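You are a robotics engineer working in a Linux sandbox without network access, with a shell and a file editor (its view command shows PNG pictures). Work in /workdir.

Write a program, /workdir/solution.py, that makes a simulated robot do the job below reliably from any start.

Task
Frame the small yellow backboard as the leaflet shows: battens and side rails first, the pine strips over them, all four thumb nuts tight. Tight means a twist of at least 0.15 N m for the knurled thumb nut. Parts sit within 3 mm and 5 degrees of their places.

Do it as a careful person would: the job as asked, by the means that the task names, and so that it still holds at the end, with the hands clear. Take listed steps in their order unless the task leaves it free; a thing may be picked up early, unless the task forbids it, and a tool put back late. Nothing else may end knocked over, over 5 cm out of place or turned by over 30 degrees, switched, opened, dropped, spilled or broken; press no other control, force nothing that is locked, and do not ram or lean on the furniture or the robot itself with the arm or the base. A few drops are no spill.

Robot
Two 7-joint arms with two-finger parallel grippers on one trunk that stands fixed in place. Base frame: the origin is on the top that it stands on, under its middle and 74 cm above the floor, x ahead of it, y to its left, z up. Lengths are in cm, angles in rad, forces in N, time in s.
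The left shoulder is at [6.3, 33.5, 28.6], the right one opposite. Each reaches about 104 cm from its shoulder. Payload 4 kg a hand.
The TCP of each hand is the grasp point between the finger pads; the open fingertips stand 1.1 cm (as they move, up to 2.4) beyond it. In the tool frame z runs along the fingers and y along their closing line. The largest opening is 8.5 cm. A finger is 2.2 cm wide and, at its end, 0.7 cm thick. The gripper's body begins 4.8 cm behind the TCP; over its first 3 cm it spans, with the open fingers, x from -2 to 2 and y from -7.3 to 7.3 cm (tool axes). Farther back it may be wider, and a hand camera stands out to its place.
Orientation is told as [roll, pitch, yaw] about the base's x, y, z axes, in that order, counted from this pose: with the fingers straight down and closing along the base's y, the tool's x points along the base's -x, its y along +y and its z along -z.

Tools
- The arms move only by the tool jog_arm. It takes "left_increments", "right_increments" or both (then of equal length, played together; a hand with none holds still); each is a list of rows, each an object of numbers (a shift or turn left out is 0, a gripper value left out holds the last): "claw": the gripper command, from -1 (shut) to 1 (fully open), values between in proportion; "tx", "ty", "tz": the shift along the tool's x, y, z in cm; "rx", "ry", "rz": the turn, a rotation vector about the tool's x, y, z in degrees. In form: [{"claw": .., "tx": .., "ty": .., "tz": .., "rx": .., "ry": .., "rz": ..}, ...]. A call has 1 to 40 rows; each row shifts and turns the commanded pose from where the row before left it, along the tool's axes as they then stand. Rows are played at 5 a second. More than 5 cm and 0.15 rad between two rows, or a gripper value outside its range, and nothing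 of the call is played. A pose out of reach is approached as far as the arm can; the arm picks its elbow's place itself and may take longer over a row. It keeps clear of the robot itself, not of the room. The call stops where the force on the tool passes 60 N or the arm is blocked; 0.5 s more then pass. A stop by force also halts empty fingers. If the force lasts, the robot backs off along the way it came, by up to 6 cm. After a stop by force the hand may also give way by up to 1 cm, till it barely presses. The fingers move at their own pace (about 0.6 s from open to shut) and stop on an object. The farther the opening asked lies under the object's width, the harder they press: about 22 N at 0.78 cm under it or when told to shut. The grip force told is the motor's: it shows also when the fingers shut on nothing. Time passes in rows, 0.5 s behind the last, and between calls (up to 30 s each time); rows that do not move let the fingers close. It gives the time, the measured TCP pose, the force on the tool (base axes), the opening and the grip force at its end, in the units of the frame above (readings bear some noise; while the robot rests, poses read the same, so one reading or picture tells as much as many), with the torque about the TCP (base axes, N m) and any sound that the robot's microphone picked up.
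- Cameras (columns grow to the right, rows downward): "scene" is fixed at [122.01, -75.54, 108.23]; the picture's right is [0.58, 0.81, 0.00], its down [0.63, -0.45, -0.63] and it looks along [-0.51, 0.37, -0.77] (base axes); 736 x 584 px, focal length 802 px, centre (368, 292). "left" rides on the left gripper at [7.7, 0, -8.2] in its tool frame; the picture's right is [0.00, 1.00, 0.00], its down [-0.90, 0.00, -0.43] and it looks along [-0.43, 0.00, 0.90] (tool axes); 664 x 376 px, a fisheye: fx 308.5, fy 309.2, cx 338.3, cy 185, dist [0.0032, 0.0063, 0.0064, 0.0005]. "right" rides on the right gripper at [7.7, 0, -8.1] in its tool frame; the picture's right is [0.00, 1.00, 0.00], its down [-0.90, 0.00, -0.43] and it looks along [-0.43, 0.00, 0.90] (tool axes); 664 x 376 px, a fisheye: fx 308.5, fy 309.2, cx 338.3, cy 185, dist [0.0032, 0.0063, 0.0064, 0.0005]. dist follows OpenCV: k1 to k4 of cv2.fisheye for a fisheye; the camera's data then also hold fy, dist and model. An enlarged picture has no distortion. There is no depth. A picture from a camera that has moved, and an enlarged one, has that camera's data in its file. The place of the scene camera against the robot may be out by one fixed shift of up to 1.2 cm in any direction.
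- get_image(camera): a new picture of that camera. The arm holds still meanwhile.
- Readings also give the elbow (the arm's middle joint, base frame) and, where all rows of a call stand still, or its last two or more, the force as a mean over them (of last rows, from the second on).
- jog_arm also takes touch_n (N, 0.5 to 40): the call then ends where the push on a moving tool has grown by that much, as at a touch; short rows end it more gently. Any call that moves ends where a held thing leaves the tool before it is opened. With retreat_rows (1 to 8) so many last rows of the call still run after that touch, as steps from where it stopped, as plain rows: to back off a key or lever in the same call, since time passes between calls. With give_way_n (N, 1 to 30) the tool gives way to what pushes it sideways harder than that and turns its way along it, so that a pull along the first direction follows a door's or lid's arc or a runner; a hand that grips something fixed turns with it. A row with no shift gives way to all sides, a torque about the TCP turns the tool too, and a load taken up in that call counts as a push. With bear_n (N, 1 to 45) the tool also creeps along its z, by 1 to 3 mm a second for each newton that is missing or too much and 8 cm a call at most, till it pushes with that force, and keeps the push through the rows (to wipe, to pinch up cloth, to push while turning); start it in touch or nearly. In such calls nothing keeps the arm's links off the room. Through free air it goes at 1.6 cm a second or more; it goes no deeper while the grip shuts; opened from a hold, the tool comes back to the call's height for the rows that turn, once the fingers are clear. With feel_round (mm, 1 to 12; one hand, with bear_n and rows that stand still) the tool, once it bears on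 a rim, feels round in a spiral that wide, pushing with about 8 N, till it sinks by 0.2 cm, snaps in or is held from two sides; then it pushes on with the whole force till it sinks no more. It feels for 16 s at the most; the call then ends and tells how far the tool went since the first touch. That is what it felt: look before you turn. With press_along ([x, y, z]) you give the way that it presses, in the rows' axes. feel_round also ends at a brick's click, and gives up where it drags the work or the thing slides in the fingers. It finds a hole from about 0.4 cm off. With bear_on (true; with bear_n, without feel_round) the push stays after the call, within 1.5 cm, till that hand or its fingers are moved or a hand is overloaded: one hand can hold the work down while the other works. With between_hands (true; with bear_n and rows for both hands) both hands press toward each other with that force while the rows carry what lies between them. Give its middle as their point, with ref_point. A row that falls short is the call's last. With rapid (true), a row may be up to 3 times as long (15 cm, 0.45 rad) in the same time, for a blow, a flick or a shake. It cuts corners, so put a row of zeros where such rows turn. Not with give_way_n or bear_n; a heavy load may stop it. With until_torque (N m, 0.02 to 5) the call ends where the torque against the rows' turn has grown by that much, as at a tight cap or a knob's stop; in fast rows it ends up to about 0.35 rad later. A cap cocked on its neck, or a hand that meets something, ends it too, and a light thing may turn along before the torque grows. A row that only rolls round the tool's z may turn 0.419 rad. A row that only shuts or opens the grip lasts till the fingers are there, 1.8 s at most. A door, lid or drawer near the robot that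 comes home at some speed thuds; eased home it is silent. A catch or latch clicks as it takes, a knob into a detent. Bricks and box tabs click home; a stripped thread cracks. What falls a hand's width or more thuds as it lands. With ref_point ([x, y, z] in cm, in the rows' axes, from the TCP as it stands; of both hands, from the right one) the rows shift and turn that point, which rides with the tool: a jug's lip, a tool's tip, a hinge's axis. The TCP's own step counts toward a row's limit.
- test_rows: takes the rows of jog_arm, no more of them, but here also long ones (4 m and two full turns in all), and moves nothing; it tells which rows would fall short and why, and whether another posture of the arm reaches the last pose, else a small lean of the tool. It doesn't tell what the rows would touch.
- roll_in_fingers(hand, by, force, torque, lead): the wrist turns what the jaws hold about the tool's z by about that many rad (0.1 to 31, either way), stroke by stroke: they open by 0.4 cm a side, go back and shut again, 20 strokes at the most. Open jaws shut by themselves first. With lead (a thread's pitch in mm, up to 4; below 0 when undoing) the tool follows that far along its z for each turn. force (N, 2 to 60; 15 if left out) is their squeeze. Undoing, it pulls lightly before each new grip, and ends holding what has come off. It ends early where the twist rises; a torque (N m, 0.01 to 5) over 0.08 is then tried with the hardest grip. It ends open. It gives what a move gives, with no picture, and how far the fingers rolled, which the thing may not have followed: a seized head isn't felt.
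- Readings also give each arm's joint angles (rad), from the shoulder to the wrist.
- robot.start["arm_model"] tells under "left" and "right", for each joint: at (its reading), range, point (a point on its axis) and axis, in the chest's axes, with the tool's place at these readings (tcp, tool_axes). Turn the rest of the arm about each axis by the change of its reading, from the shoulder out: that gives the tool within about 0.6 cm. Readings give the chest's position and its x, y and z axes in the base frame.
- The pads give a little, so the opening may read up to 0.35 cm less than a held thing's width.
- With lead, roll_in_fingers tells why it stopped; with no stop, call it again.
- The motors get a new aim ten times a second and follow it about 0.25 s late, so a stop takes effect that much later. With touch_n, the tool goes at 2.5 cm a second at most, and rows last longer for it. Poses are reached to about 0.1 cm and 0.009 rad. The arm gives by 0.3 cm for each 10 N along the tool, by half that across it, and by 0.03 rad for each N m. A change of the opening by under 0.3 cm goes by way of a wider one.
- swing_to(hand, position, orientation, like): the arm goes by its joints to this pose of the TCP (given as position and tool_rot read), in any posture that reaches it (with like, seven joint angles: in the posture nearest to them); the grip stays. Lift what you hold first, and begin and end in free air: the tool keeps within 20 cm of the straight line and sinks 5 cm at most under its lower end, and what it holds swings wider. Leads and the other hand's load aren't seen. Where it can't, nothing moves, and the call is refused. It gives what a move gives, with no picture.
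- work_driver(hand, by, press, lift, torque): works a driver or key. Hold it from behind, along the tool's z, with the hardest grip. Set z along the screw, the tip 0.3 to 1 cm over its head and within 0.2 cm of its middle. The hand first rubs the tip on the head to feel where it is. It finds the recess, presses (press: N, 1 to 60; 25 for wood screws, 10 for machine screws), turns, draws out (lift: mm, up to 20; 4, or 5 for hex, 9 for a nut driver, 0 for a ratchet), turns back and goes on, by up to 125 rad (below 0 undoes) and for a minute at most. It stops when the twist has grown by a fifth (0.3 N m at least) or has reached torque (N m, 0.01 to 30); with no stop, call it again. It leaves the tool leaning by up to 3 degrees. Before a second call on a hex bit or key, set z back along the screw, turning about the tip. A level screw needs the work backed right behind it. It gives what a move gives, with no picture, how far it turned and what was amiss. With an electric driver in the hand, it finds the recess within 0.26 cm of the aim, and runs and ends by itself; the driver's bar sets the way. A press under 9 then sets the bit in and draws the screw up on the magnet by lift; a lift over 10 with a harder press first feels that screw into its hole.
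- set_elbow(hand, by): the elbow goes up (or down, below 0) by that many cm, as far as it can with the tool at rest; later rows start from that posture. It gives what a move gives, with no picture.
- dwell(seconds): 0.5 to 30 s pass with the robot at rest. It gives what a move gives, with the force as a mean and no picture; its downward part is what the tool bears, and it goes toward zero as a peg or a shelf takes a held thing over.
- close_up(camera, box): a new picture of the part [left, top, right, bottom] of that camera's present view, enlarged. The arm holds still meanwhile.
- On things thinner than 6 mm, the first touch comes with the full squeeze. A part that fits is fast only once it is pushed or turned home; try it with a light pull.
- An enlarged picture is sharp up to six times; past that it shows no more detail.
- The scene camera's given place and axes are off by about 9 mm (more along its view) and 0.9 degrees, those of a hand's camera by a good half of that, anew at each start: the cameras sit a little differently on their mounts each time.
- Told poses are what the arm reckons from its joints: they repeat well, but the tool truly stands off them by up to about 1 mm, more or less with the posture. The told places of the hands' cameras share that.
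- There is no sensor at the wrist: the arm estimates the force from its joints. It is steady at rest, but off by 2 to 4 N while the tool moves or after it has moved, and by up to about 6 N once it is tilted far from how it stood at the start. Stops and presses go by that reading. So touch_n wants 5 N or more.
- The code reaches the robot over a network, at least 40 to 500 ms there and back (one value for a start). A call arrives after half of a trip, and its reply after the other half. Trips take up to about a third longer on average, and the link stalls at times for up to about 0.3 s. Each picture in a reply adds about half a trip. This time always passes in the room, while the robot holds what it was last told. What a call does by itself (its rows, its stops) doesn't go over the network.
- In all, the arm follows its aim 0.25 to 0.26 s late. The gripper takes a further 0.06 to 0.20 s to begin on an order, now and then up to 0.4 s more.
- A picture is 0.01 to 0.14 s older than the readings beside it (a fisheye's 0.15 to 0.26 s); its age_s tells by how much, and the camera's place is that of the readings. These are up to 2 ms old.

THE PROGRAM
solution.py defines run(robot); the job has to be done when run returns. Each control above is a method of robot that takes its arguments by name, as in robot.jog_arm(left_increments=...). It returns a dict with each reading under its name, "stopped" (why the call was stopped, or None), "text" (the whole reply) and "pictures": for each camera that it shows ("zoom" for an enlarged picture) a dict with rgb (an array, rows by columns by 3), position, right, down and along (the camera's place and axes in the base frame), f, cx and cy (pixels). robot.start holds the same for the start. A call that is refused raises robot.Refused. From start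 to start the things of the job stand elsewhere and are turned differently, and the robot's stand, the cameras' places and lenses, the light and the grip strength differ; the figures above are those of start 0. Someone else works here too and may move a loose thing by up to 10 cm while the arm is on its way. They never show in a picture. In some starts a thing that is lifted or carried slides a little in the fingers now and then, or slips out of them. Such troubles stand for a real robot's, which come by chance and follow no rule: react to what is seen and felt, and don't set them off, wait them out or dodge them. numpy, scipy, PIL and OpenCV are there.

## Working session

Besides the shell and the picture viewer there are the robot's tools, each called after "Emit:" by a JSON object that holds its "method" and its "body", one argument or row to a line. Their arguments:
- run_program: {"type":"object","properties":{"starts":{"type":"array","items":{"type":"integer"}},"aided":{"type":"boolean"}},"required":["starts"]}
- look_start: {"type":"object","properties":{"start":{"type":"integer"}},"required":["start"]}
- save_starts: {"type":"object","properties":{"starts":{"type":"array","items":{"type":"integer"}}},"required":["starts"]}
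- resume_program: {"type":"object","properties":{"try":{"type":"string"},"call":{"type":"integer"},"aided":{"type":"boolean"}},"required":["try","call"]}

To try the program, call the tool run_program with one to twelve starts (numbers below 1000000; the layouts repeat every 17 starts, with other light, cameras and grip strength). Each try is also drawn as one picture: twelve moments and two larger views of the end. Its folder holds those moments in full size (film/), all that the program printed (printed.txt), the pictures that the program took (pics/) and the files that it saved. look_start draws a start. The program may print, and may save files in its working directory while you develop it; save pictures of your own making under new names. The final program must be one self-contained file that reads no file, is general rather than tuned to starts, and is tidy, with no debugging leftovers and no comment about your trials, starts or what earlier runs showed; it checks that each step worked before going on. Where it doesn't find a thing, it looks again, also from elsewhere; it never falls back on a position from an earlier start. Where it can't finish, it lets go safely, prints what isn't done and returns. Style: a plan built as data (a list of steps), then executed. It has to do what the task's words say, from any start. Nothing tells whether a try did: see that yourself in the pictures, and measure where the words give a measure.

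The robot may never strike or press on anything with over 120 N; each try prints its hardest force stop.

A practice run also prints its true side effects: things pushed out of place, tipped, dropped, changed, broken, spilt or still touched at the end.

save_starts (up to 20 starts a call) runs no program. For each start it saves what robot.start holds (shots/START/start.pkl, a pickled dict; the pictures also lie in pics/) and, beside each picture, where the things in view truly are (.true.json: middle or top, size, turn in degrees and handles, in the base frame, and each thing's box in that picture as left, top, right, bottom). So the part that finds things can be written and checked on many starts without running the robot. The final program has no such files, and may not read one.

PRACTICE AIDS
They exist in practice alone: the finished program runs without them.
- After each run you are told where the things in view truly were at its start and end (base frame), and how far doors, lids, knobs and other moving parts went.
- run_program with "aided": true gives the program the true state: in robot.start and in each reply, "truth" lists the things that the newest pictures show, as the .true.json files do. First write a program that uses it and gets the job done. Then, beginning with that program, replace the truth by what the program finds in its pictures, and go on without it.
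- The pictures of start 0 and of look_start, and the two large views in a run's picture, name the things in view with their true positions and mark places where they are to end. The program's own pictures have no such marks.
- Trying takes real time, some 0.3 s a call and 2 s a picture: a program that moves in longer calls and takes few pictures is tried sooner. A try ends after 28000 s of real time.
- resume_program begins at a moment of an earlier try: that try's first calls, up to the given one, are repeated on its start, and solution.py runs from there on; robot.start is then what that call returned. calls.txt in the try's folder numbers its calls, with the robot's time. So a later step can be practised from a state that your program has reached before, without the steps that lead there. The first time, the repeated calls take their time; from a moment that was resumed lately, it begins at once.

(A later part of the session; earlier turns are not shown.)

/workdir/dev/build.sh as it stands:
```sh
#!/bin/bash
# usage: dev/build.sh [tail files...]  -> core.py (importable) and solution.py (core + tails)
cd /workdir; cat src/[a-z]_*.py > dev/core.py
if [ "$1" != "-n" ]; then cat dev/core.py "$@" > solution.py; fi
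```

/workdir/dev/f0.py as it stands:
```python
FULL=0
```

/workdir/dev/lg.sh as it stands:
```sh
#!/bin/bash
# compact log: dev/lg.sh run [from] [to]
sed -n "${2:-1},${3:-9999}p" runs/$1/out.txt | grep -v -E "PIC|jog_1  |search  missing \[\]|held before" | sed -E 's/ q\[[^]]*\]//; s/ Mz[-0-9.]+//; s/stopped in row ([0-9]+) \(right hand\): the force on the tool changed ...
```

```bash
cd /workdir; W=170 dev/lg.sh 021_start264 | grep -v -E "^#([0-9]|[12][0-9]) "
```

```text
=== STEP 6 fit long strip attempt 1 after call 0
 overlook backboard[51.91,-12.26,1.78] h-1.4 T0 s0.80
 SIGHT none
 overlook backboard[51.9,-12.26,1.81] h-1.4 T0 s0.79
 SIGHT none
 overlook backboard[51.93,-12.24,1.8] h-1.4 T0 s0.82
 SIGHT none
#30 set_ {'by': 15} [53.45,-21.76,31.56] yaw168.3 l10.1 r-0.1 d55 F[0.,0.,1.] o8.51 t320 
#31 jog_9  [82.46,-21.04,30.59] yaw177.8 l22.0 r0.1 d73 F[0.,2.,1.] o8.51 t323 
#34 jog_10  [78.06,-29.22,27.36] yaw118.0 l24.6 r-0.2 d73 F[0.,1.,0.] o8.51 t326 
 search long strip[92.92,-25.24,1.45] h51.3 T5 s0.82; long strip[5.63,-20.66,0.62] h82.7 T0 s0.83; nut[62.93,-33.7,1.08] h-0.2 T45 s0.85; nut[70.91,-36.24,0.63] h3.4 T0 s
SURVEY mount[0.187,0.258,-0.974,0.002,-0.001,-0.003] backboard[51.91,-12.26,1.79] h-1.4 T0 s0.80 work board[51.91,-17.04,0.87] h0.1 T0 s0.71
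  long strip[92.92,-25.24,1.45] h51.3 T5 s0.82
  long strip[5.63,-20.66,0.62] h82.7 T0 s0.83
  nut[62.93,-33.7,1.08] h-0.2 T45 s0.85
  nut[70.91,-36.24,0.63] h3.4 T0 s0.91
  nut[46.72,-34.23,1.27] h5.1 T89 s0.81
  nut[27.71,-29.05,1.52] h1.6 T0 s0.95
 grasp long strip[5.63,-20.66,0.62] h82.7 T0 s0.83 -> c4.6 [6.17,-18.06,3.09] yaw262.7 l-20.0 r-5.0 d26 o4.2 skew-2 x-1.7
#38 jog_23  [7.65,-14.33,15.31] yaw262.4 l-20.3 r-4.7 d33 F[0.,1.,1.] o8.51 t343 
 recheck long strip[5.61,-20.62,0.58] h82.7 T0 s0.93
 grasp long strip[5.61,-20.62,0.58] h82.7 T0 s0.93 -> c4.7 [6.15,-18.02,3.05] yaw262.7 l-20.0 r-5.0 d26 o4.2 skew-2 x-1.7
#42 jog_3  [6.29,-17.99,5.97] yaw262.8 l-20.3 r-5.1 d26 F[0.,0.,0.] o4.14 t345 
#43 jog_7 {'touch_n': 9.0} [6.2,-18.03,3.04] yaw262.8 l-19.7 r-4.9 d26 F[0.,0.,1.] o4.14 t347 
#44 jog_2  [6.19,-18.04,3.03] yaw262.8 l-19.8 r-4.9 d26 F[0.,0.,0.] o2.43 t348 
#45 jog_14 {'touch_n': 9.0} [6.97,-12.56,3.27] yaw262.8 l-19.8 r-4.9 d31 F[0.,-1.,0.] o2.43 t352 
#46 jog_8  [6.99,-12.55,4.75] yaw262.8 l-19.7 r-4.9 d31 F[0.,0.,-2.] o2.43 t354 
#47 jog_6  [6.97,-12.56,7.67] yaw262.8 l-19.7 r-4.9 d32 F[0.,1.,-1.] o2.43 t356 
 held [-1.62,0.05,3.24] rot[-0.7,19.5,-1.1] s0.92 handy=False
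#51 jog_11  [27.27,-10.72,6.47] yaw224.9 l-19.7 r-0.6 d42 F[-1.,0.,0.] o2.43 t360 
#52 jog_7 {'touch_n': 6.0} [27.17,-10.7,4.03] yaw224.9 l-19.7 r-0.6 d41 F[0.,0.,1.] o2.43 t362 
#53 jog_2  [27.17,-10.7,4.03] yaw225.0 l-19.3 r-0.8 d41 F[0.,-1.,1.] o3.88 t363 
#54 jog_7  [27.99,-10.,8.91] yaw225.0 l-19.2 r-0.8 d43 F[0.,0.,1.] o3.88 t365 
 set down long strip[25.33,-12.57,1.5] h45.9 T0 s0.93
 grasp long strip[25.33,-12.57,1.5] h45.9 T0 s0.93 -> c0.0 [25.33,-12.57,3.55] yaw225.9 l-0.0 r0.0 d29 o4.2 skew0 x0.0
#56 jog_4  [25.25,-12.66,16.5] yaw226.1 l0.1 r0.3 d34 F[0.,0.,1.] o8.51 t366 
 recheck long strip[25.36,-12.59,1.49] h45.9 T0 s0.98
 grasp long strip[25.36,-12.59,1.49] h45.9 T0 s0.98 -> c0.0 [25.36,-12.59,3.54] yaw225.9 l-0.0 r0.0 d29 o4.2 skew0 x-0.0
#60 jog_4  [25.33,-12.53,6.51] yaw226.0 l-0.3 r0.1 d30 F[0.,0.,2.] o4.22 t368 
#61 jog_7 {'touch_n': 9.0} [25.37,-12.54,3.58] yaw226.0 l0.2 r0.0 d29 F[0.,1.,1.] o4.22 t370 
#62 jog_2  [25.38,-12.54,3.57] yaw226.0 l0.2 r0.0 d29 F[0.,1.,1.] o2.39 t372 
#63 jog_8  [25.41,-12.64,5.11] yaw225.9 l0.2 r0.0 d29 F[-1.,1.,0.] o2.39 t374 
#64 jog_2  [25.4,-12.6,6.6] yaw226.0 l0.2 r0.0 d29 F[-1.,0.,-1.] o2.39 t375 
 held [-0.02,0.06,2.07] rot[0.,-0.5,0.] s0.96 handy=True
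#67 jog_16  [52.07,-7.06,9.65] yaw178.7 l0.3 r0.1 d54 F[0.,0.,0.] o2.39 t380 
 held [0.08,0.05,2.01] rot[0.,-0.1,0.] s0.96 handy=True
 line_up [52.12,-3.38,6.22] yaw178.6 l-0.1 r0.1 d56 vs board [52.05,-3.4,6.18]
#70 jog_11  [52.15,-3.34,7.76] yaw178.2 l0.2 r0.1 d56 F[0.,0.,2.] o2.39 t383 
#71 jog_2  [52.12,-3.45,7.78] yaw178.7 l-0.3 r-0.1 d56 F[0.,1.,1.] o2.39 t384 
#72 jog_2  [52.16,-3.35,7.63] yaw178.7 l-0.0 r0.6 d56 F[0.,1.,1.] o2.39 t385 
#73 jog_2  [52.07,-3.38,7.75] yaw178.7 l-0.2 r-0.1 d56 F[0.,1.,0.] o2.39 t386 
#74 jog_15 {'touch_n': 15.0} [52.08,-3.37,6.28] yaw178.7 l-0.0 r0.0 d55 F[-4.,-2.,8.] o2.39 t390 
#75 jog_2  [52.06,-3.37,6.28] yaw178.7 l-0.0 r-0.1 d55 F[0.,1.,1.] o3.88 t391 
#76 jog_4  [52.07,-3.33,9.82] yaw178.7 l-0.0 r-0.1 d56 F[0.,2.,0.] o3.88 t393 
#77 jog_7  [53.22,-12.35,26.63] yaw178.8 l-0.0 r-0.1 d59 F[0.,1.,1.] o8.51 t395 
 overlook backboard[51.89,-12.26,1.81] h-1.4 T0 s0.78
 SIGHT long strip[52.2,-3.53,4.49] h-1.5 T1 s0.90 gap0.34 err[0.09,-0.06,0.27,-0.01,-0.01,0.]
 overlook backboard[51.89,-12.26,1.81] h-1.4 T0 s0.78
 SIGHT short strip[39.04,-11.94,4.14] h88.7 T0 s0.81 gap-0.08 err[0.,0.06,-0.09,0.,0.,0.]
#83 jog_9  [52.69,-13.25,26.59] yaw130.1 l-0.1 r-0.3 d58 F[0.,1.,1.] o8.51 t400 
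 overlook backboard[51.86,-12.3,1.79] h-1.4 T0 s0.73
 SIGHT short strip[39.,-11.9,4.07] h88.9 T0 s0.77 gap-0.11 err[0.08,0.08,-0.13,0.,0.,0.01]
#86 jog_15  [52.71,-11.33,26.58] yaw229.7 l-0.2 r0.2 d59 F[-1.,0.,1.] o8.51 t405 
 overlook backboard[51.91,-12.26,1.83] h-1.4 T0 s0.82
 SIGHT short strip[39.11,-11.94,4.21] h88.8 T0 s0.89 gap0.00 err[0.01,0.,-0.02,0.,0.,0.]
 overlook backboard[51.88,-12.25,1.81] h-1.4 T0 s0.82
 SIGHT long strip[52.1,-3.43,4.2] h-1.3 T1 s0.99 gap0.20 err[0.01,0.03,-0.01,0.01,0.02,0.]
#92 jog_15  [52.75,-13.27,26.65] yaw130.3 l-0.2 r-0.4 d58 F[0.,1.,2.] o8.51 t411 
 overlook backboard[51.86,-12.29,1.79] h-1.4 T0 s0.74
 SIGHT long strip[52.1,-3.6,4.46] h-2.3 T2 s0.96 gap0.59 err[0.03,-0.11,0.25,-0.02,-0.03,-0.01]
#95 jog_15  [52.69,-11.25,26.7] yaw229.7 l-0.2 r-0.0 d59 F[0.,1.,2.] o8.51 t415 
 overlook backboard[51.9,-12.24,1.81] h-1.4 T0 s0.82
 SIGHT long strip[52.13,-3.41,4.21] h-1.3 T1 s0.98 gap0.20 err[0.01,0.03,-0.01,0.01,0.02,0.]
 overlook backboard[51.9,-12.25,1.83] h-1.4 T0 s0.82
#101 jog_7  [37.88,-3.58,11.97] yaw199.9 l-0.0 r-0.1 d46 F[-1.,0.,1.] o8.51 t420 
 SIGHT none
#104 jog_9  [38.04,-2.37,11.91] yaw149.9 l-0.0 r-0.3 d46 F[0.,-1.,0.] o8.51 t423 
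 SIGHT none
#107 jog_15  [38.83,-4.55,11.9] yaw250.2 l-0.2 r0.1 d46 F[-1.,0.,1.] o8.51 t428 
 SIGHT none
#110 jog_7  [52.36,-11.05,26.66] yaw250.0 l-0.0 r0.1 d59 F[0.,1.,0.] o8.51 t431 
 overlook backboard[51.88,-12.26,1.83] h-1.4 T0 s0.85
#113 jog_11  [63.4,-3.89,11.83] yaw185.0 l-0.2 r0.1 d66 F[-1.,2.,1.] o8.51 t434 
 SIGHT none
#116 jog_9  [63.8,-2.71,11.93] yaw134.8 l-0.2 r-0.2 d67 F[0.,0.,2.] o8.51 t438 
 SIGHT none
#119 jog_15  [64.03,-5.08,11.88] yaw234.9 l-0.0 r-0.1 d66 F[0.,0.,2.] o8.51 t442 
 SIGHT none
#122 jog_7  [52.66,-11.06,26.65] yaw234.8 l-0.0 r0.0 d59 F[-1.,1.,1.] o8.51 t446 
 overlook backboard[51.89,-12.24,1.84] h-1.4 T0 s0.82
#125 jog_9  [37.36,-20.74,11.95] yaw180.1 l-0.1 r-0.3 d37 F[0.,1.,1.] o8.51 t450 
 SIGHT none
#128 jog_9  [37.93,-19.56,11.94] yaw129.9 l0.1 r0.1 d38 F[-1.,1.,0.] o8.51 t453 
 SIGHT none
#131 jog_15  [37.88,-21.91,11.96] yaw229.8 l0.1 r0.2 d37 F[-2.,1.,0.] o8.51 t458 
 SIGHT none
#134 jog_8  [52.66,-11.14,26.58] yaw229.7 l-0.0 r0.2 d59 F[0.,0.,1.] o8.51 t461 
 overlook backboard[51.91,-12.25,1.84] h-1.4 T0 s0.81
#137 jog_10  [63.03,-21.05,11.9] yaw170.2 l-0.4 r0.1 d60 F[0.,2.,1.] o8.51 t464 
 SIGHT none
#140 jog_9  [63.75,-20.03,11.92] yaw119.8 l-0.0 r0.1 d61 F[-1.,0.,1.] o8.51 t468 
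 SIGHT none
#143 jog_15  [63.33,-22.37,11.97] yaw220.0 l-0.0 r0.1 d60 F[-1.,0.,0.] o8.51 t472 
 SIGHT none
#146 jog_19  [52.07,-25.96,30.12] yaw90.1 l-0.1 r0.1 d57 F[-1.,0.,1.] o8.51 t478 
#147 swin {'position': [52, -26, 30], 'orientation': [0, 0, 1.5707963267948966], 'like': [0.15, 0.45, 0, 1.4, 0, 1.3, -1.7]} [51.96,-26.03,30.02] yaw90.2 l-0.1 r0.1 d57 F
END real 640 cpu 16
```

```bash
cd /workdir; dev/build.sh dev/trace.py dev/f0.py dev/x3.py; python3 -c "import ast;ast.parse(open('solution.py').read())"; cat src/d_find.py
```

```text
# ---------------------------------------------------------------- finding things

CORNER, EXTENT, CELL = np.array([-8.0, -42.0]), (126, 48), 0.1     # the part of the table that is searched
FOUND, LIKELY, SURE = 0.5, 0.6, 0.75
FACE = WORK_BOARD_SIZE[2] + BACKBOARD_SIZE[2]


def ring(image, radius):
    """The image read at ten places round each of its pixels."""
    angles = np.arange(10) * np.pi / 5
    return [np.roll(image, (round(radius / CELL * np.cos(a)), round(radius / CELL * np.sin(a))), (0, 1))
            for a in angles]


def peaks(image, least, radius, most):
    """Value, column and row of the highest local maxima."""
    rows, columns = np.nonzero((image >= least) & (image == cv2.dilate(image, np.ones((2 * radius + 1,) * 2))))
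    return sorted(zip(image[rows, columns], columns, rows), reverse=True)[:most]


class Chart:
    """A view redrawn from straight above, as if all that it shows lay at one height."""

    def __init__(self, view, height):
        self.view, self.height, self.floor = view, height, height - 1.8
        size = (round(EXTENT[0] / CELL), round(EXTENT[1] / CELL))
        cells = np.stack(np.meshgrid(np.arange(EXTENT[0]), np.arange(EXTENT[1])), -1).reshape(-1, 2)
        shown = view.shows(np.c_[CORNER + cells + 0.5, np.full(len(cells), height)])
        self.shown = cv2.resize(shown.reshape(EXTENT[::-1]).astype(np.float32), size)
        lens = np.array([[view.focal, 0, view.centre[0]], [0, view.focal, view.centre[1]], [0, 0, 1]])
        plane = np.array([[CELL, 0, CORNER[0]], [0, CELL, CORNER[1]], [0, 0, height], [0, 0, 1]])
        self.tone = cv2.warpPerspective(view.tone, lens @ invert(view.pose)[:3] @ plane, size,
                                        flags=cv2.INTER_LINEAR | cv2.WARP_INVERSE_MAP,
                                        borderMode=cv2.BORDER_REPLICATE)
        grey = cv2.GaussianBlur(cv2.transform(self.tone, np.full((1, 3), 1 / 3)), (0, 0), 1.2)
        self.holes = (np.min(ring(grey, 0.8), axis=0) - grey) * self.shown

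    def point(self, spot, height):
        """Where the sight line through a spot of the chart is at this height."""
        eye = self.view.pose[:3, 3]
        ray = np.r_[spot, self.height] - eye
        return eye + ray * (height - eye[2]) / ray[2]

    def is_free(self, spot, boxes):
        return not covered(self.point(spot, self.height - 0.6)[None], self.view, boxes)

    def lines(self):
        """At half the resolution: edge strength, its two parts by doubled angle, and dark holes."""
        smooth = cv2.GaussianBlur(self.tone, (0, 0), 1.0)
        dx, dy = (cv2.Sobel(smooth, -1, *order, scale=0.25) for order in ((1, 0), (0, 1)))
        thin = cv2.Canny((1000 * dx).astype(np.int16), (1000 * dy).astype(np.int16), 15, 25, L2gradient=True)
        xx, yy, xy = (cv2.transform(product, np.ones((1, 3))) for product in (dx * dx, dy * dy, dx * dy))
        gain = 4.5 * self.shown * (thin > 0) / (xx + yy + 0.065 ** 2)
        maps = cv2.GaussianBlur(cv2.merge([gain * (xx + yy), gain * (xx - yy), gain * 2 * xy]), (0, 0), 1.8)
        holes = cv2.dilate(np.clip(self.holes / 0.25, 0, 1), np.ones((5, 5)))
        return np.dstack([maps, holes])[::2, ::2]

    def nut_spots(self):
        """Small brass-coloured patches, and dark holes in anything yellowish or bright."""
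        yellow = cv2.GaussianBlur(self.tone[..., 1] - self.tone[..., 2], (0, 0), 5)
        patches = (yellow - np.sort(ring(yellow, 2.3), axis=0)[-3]) * self.shown
        bright = cv2.GaussianBlur(self.tone[..., 1], (0, 0), 5) > np.log(225)
        holes = self.holes * ((yellow > 0.35) | bright)
        return [(is_hole, CORNER + CELL * np.array(spot[1:]))
                for is_hole, spots in ((True, peaks(holes, 0.2, 8, 30)), (False, peaks(patches, 0.12, 12, 10)))
                for spot in spots]


def rectangles(lines, templates, most):
    """For each (length, width, hole offsets): the best few (score, middle, heading) in the lines."""
    cell = 2 * CELL
    left, top, width, height = cv2.boundingRect((lines[..., 0] > 0.1).astype(np.uint8))
    half = np.array([width, height]) / 2 + 10
    found = [[] for _ in templates]
    for angle in np.arange(0, 180, 1.5):
        axes = turn('z', angle)[:2, :2]
        size = (2 * np.abs(axes.T) @ half).astype(int)
        back = np.c_[axes, (left + width / 2, top + height / 2) - axes @ size / 2]
        strength, cos, sin, holes = cv2.split(
            cv2.warpAffine(lines, back, tuple(size), flags=cv2.INTER_LINEAR | cv2.WARP_INVERSE_MAP))
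        aligned = cv2.addWeighted(cos, 2.5 * np.cos(np.radians(2 * angle)), sin, 2.5 * np.sin(np.radians(2 * angle)), 0)
        sides, ends = (np.clip(part - 1.5 * strength, 0, 1) for part in (-aligned, aligned))
        best = cv2.blur(sides, (70, 1)).max(axis=1)
        for hits, (length, breadth, offsets) in zip(found, templates):
            gap, reach = round(breadth / cell), round(length / 2 / cell)
            rows = np.nonzero(best[gap:] * best[:-gap] > 0.2)[0]
            if len(rows) == 0:
                continue
            first, second = (cv2.blur(sides[rows + step], (2 * reach + 1, 1)) for step in (0, gap))
            end = np.mean([ends[rows + round(share * gap)] for share in np.linspace(0.15, 0.85, 7)], axis=0)
            end = cv2.dilate(end, np.ones((1, 3)))
            terms = [np.sqrt(np.abs(first * second))] * 2 + [(np.roll(end, reach, 1) + np.roll(end, -reach, 1)) / 2]
            if offsets:
                terms.append(np.mean([np.roll(holes[rows + gap // 2], round(x / cell), 1) for x in offsets], axis=0))
            hits += [(score, CORNER + cell * (back @ (x, rows[y] + gap / 2, 1)), angle)
                     for score, x, y in peaks(np.mean(terms, axis=0), 0.4, 1, 3 * most)]
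    return [distinct(hits, most) for hits in found]


def distinct(hits, most):
    kept = []
    for hit in sorted(hits, key=lambda hit: -hit[0]):
        if len(kept) < most and all(norm(hit[1] - other[1]) > 1.0 for other in kept):
            kept.append(hit)
    return kept


def find_backboard(view, shape, heights):
    """The backboard, if the view shows its outline at one of the heights."""
    best = Thing('backboard', shape, np.eye(4))
    for height in heights:
        chart = Chart(view, height)
        for _, middle, angle in rectangles(chart.lines(), [(*BACKBOARD_SIZE[:2], ())], 3)[0]:
            board = Thing('backboard', shape, shift(*chart.point(middle, height)[:2], FACE) @ turn('z', angle))
            if fit(board, [view], COARSE, np.array([2, 2, 0.7, 0.015, 0.015, 0.2])) > best.score:
                best = board
    return best if best.score > FOUND else None


def agree(sightings, mount):
    """Fits the camera's mount so that all sightings of the backboard agree, and returns the board."""
    first = sightings[0][1]
    prior = shift(*first.place[:2], FACE) @ turn('z', heading(first.pose))
    board, matches = Thing('backboard', BACKBOARD, prior), []
    for view, seen in sightings:
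        seen.pose = nearest_twin(seen.pose, prior)
        matches.append((view, view.match(seen, 0.15)))
    for reach in (2.0, 0.5):
        adjust([(board, matches, prior, LEVEL)], reach, mount)
    fit_mount([board], [view for view, _ in sightings], mount)
    return board


def find_work_board(views, others):
    """The rectangle of the work board's size that is greyest within its rim."""
    charts = [Chart(view, WORK_BOARD_SIZE[2]) for view in views]
    lines = np.array([chart.lines() for chart in charts])
    lines = np.take_along_axis(lines, lines[..., 0].argmax(axis=0)[None, ..., None], axis=0)[0]
    warmth = sum((chart.tone[..., 0] - chart.tone[..., 2]) * chart.shown for chart in charts)
    warmth /= sum(chart.shown for chart in charts) + 1e-6
    rim = np.linspace(-1, 1, 20)[:, None] * (0, WORK_BOARD_SIZE[1] / 2, 0)

    def contrast(pose):
        inner, outer = (
            cv2.remap(warmth, np.float32([(apply(pose, rim + (end * (WORK_BOARD_SIZE[0] / 2 + step), 0, 0))[:, :2]
                                           - CORNER) / CELL for end in (-1, 1)]), None, cv2.INTER_LINEAR)
            for step in (-0.8, 0.8))
        return np.median(outer - inner, axis=1).min()

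    poses = [shift(*middle, WORK_BOARD_SIZE[2]) @ turn('z', angle) @ shift(x)
             for _, middle, angle in rectangles(lines, [(*WORK_BOARD_SIZE[:2], ())], 2)[0]
             for x in np.arange(-30, 30, 0.5)]
    boards = [Thing('work board', WORK_BOARD, pose) for pose in sorted(poses, key=contrast)[-3:]]
    boards = [board for board in boards if fit(board, views, COARSE, LEVEL, others) > 0.6 * FOUND]
    return max(boards, key=lambda board: board.score, default=None)


Guess = namedtuple('Guess', 'score kind chart middle heading roll')


def outline_guesses(chart, kinds):
    """Bars that lie flat or on their sides, wherever the chart has such a rectangle."""
    templates, cases = [], []
    for name in kinds:
        kind = KINDS[name]
        length, width, height = kind.size
        offsets = [sign * x for x in (kind.dowel_holes, kind.stud_holes) if x for sign in (-1, 1)]
        templates += [(length, width, offsets), (length, height, ())]
        cases += [(name, 0), (name, 90)]
    return [Guess(score - roll / 600, name, chart, middle, angle, roll)
            for (name, roll), hits in zip(cases, rectangles(chart.lines(), templates, 6))
            for score, middle, angle in hits]


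def hole_guesses(chart, kinds, taken):
    """Bars wherever two dark spots outside the taken boxes lie as far apart as their dowel holes."""
    spots = [(value, CORNER + CELL * np.array(spot)) for value, *spot in peaks(chart.holes, 0.1, 8, 50)]
    spots = [(value, spot) for value, spot in spots if chart.is_free(spot, taken)]
    return [Guess(0.3 + min(first, second), name, chart, (a + b) / 2, np.degrees(np.arctan2(*(b - a)[::-1])), 0)
            for (first, a), (second, b) in itertools.combinations(spots, 2) for name in kinds
            if abs(norm(b - a) / (2 * KINDS[name].dowel_holes) - 1.01) < 0.07]


def guessed_bar(guess, roll, aside=0.0):
    """The bar, rolled so far, whose upper face has its middle where the guess has it."""
    _, width, height = KINDS[guess.kind].size
    stance = turn('z', guess.heading) @ shift(y=aside) @ turn('x', roll)
    face = stance[:3, 1] * width / 2 if roll == 90 else stance[:3, 2] * height / 2
    middle = guess.chart.point(guess.middle, guess.chart.floor + 2 * face[2]) - face
    return Thing(guess.kind, SHAPES[guess.kind], frame(place=middle) @ stance)


def best_bar(guess, thorough, views, others):
    stances = [(guess.roll, 0)]
    if thorough:
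        stances = [(roll, 0) for roll in (0, -25, 25, -60, 60)] + [(90, y) for y in (-1.4, -0.7, 0, 0.7, 1.4)]
    tries = [guessed_bar(guess, roll, aside) for roll, aside in stances]
    for bar in tries:
        fit(bar, [guess.chart.view], COARSE[:5], LOOSE, others)
    bar = max(tries, key=lambda bar: bar.score)
    if bar.score > 0.6 * FOUND:
        fit(bar, views, COARSE[2:], LOOSE, others)
    return bar


def best_nut(chart, spot, is_hole, views, others):
    """The nut that fits best at a spot of a chart: flat either way up, leaning, or on its rim."""
    stances = [(0, 0), (180, 0)] + [(lean, angle) for lean in (45, 90) for angle in range(0, 360, 45)]
    freedom, tries = np.array([0.7, 0.7, 0.7, 0.3, 0.3, 0.01]), []
    for lean, angle in stances:
        stance = turn('z', angle) @ turn('x', lean)
        face = 0.6 * is_hole * stance[:3, 2] * np.sign(stance[:3, 2] @ (chart.view.pose[:3, 3] - (*spot, 0)))
        nut = Thing('nut', SHAPES['nut'], frame(place=chart.point(spot, chart.floor + 0.8 + face[2]) - face) @ stance)
        fit(nut, [chart.view], COARSE[2:5], freedom, others)
        tries.append(nut)
        if lean == 180 and max(nut.score for nut in tries) > SURE + 0.05:
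            break
    tries = sorted(tries, key=lambda nut: -nut.score)[:4]
    for nut in tries:
        fit(nut, views, COARSE[1:], freedom, others)
    return max(tries, key=lambda nut: nut.score)


def covered(points, view, boxes):
    """Whether the view shows most of the points in or behind the boxes, or, if low, in front of them."""
    eye = view.pose[:3, 3]
    ends = np.where(points[:, 2:] > 3.3, points[:, 2:] - 0.2, 0)
    return Boxes(boxes).hide(eye, eye + (points - eye) * (eye[2] - ends) / (eye[2] - points[:, 2:])).mean() > 0.45


def find_parts(views, wanted, known, backboard, heights):
    """Finds the wanted kinds of parts, each as often as it is listed, apart from the known ones.

    Their tops are sought at about the given heights.  Doubtful finds are taken last.
    """
    taken = [box for part in known for box in part.boxes()] + backboard.boxes()[1:]
    wanted, candidates, found = list(wanted), [], []

    def is_new(part, view):
        return part.kind in wanted and not covered(apply(part.pose, part.shape.core), view, taken)

    def is_plain(part):
        core = apply(part.pose, part.shape.core)
        return -0.2 < part.place[2] < 9 and np.any([view.shows(core) for view in views], axis=0).mean() > 0.6

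    def consider(part, view, least):
        if part.score > least and is_new(part, view) and is_plain(part):
            wanted.remove(part.kind)
            found.append(part)
            taken.extend(part.boxes())
        elif (part, view) not in candidates:
            candidates.append((part, view))

    def reconsider(least):
        for part, view in sorted(candidates, key=lambda pair: -pair[0].score):
            if part not in found:
                consider(part, view, least)

    def kinds():
        return sorted(set(wanted) - {'nut'})

    def seek_bars(charts):
        guesses = [guess for chart in charts if kinds() for guess in outline_guesses(chart, kinds())]
        for thorough in (False, True):
            if thorough:
                guesses += [guess for chart in charts if kinds() for guess in hole_guesses(chart, kinds(), taken)]
            tried = 0
            for guess in sorted(guesses, key=lambda guess: -guess.score):
                if tried < 30 and is_new(guessed_bar(guess, guess.roll), guess.chart.view):
                    bar = best_bar(guess, thorough, views, taken)
                    tried += bar.score < SURE
                    consider(bar, guess.chart.view, SURE if thorough or tilt(bar.pose) < 30 else 1)

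    def seek_nuts(charts):
        spots = [(is_hole, spot, chart) for chart in charts if 'nut' in wanted for is_hole, spot in chart.nut_spots()]
        for is_hole, spot, chart in sorted(spots, key=lambda entry: entry[0]):
            if 'nut' in wanted and chart.is_free(spot, taken):
                consider(best_nut(chart, spot, is_hole, views, taken), chart.view, SURE)

    for height in heights:
        charts = [Chart(view, height) for view in views if wanted]
        for seek in (seek_bars, seek_nuts):
            seek(charts)
            reconsider(LIKELY)
    reconsider(FOUND)
    return found
```

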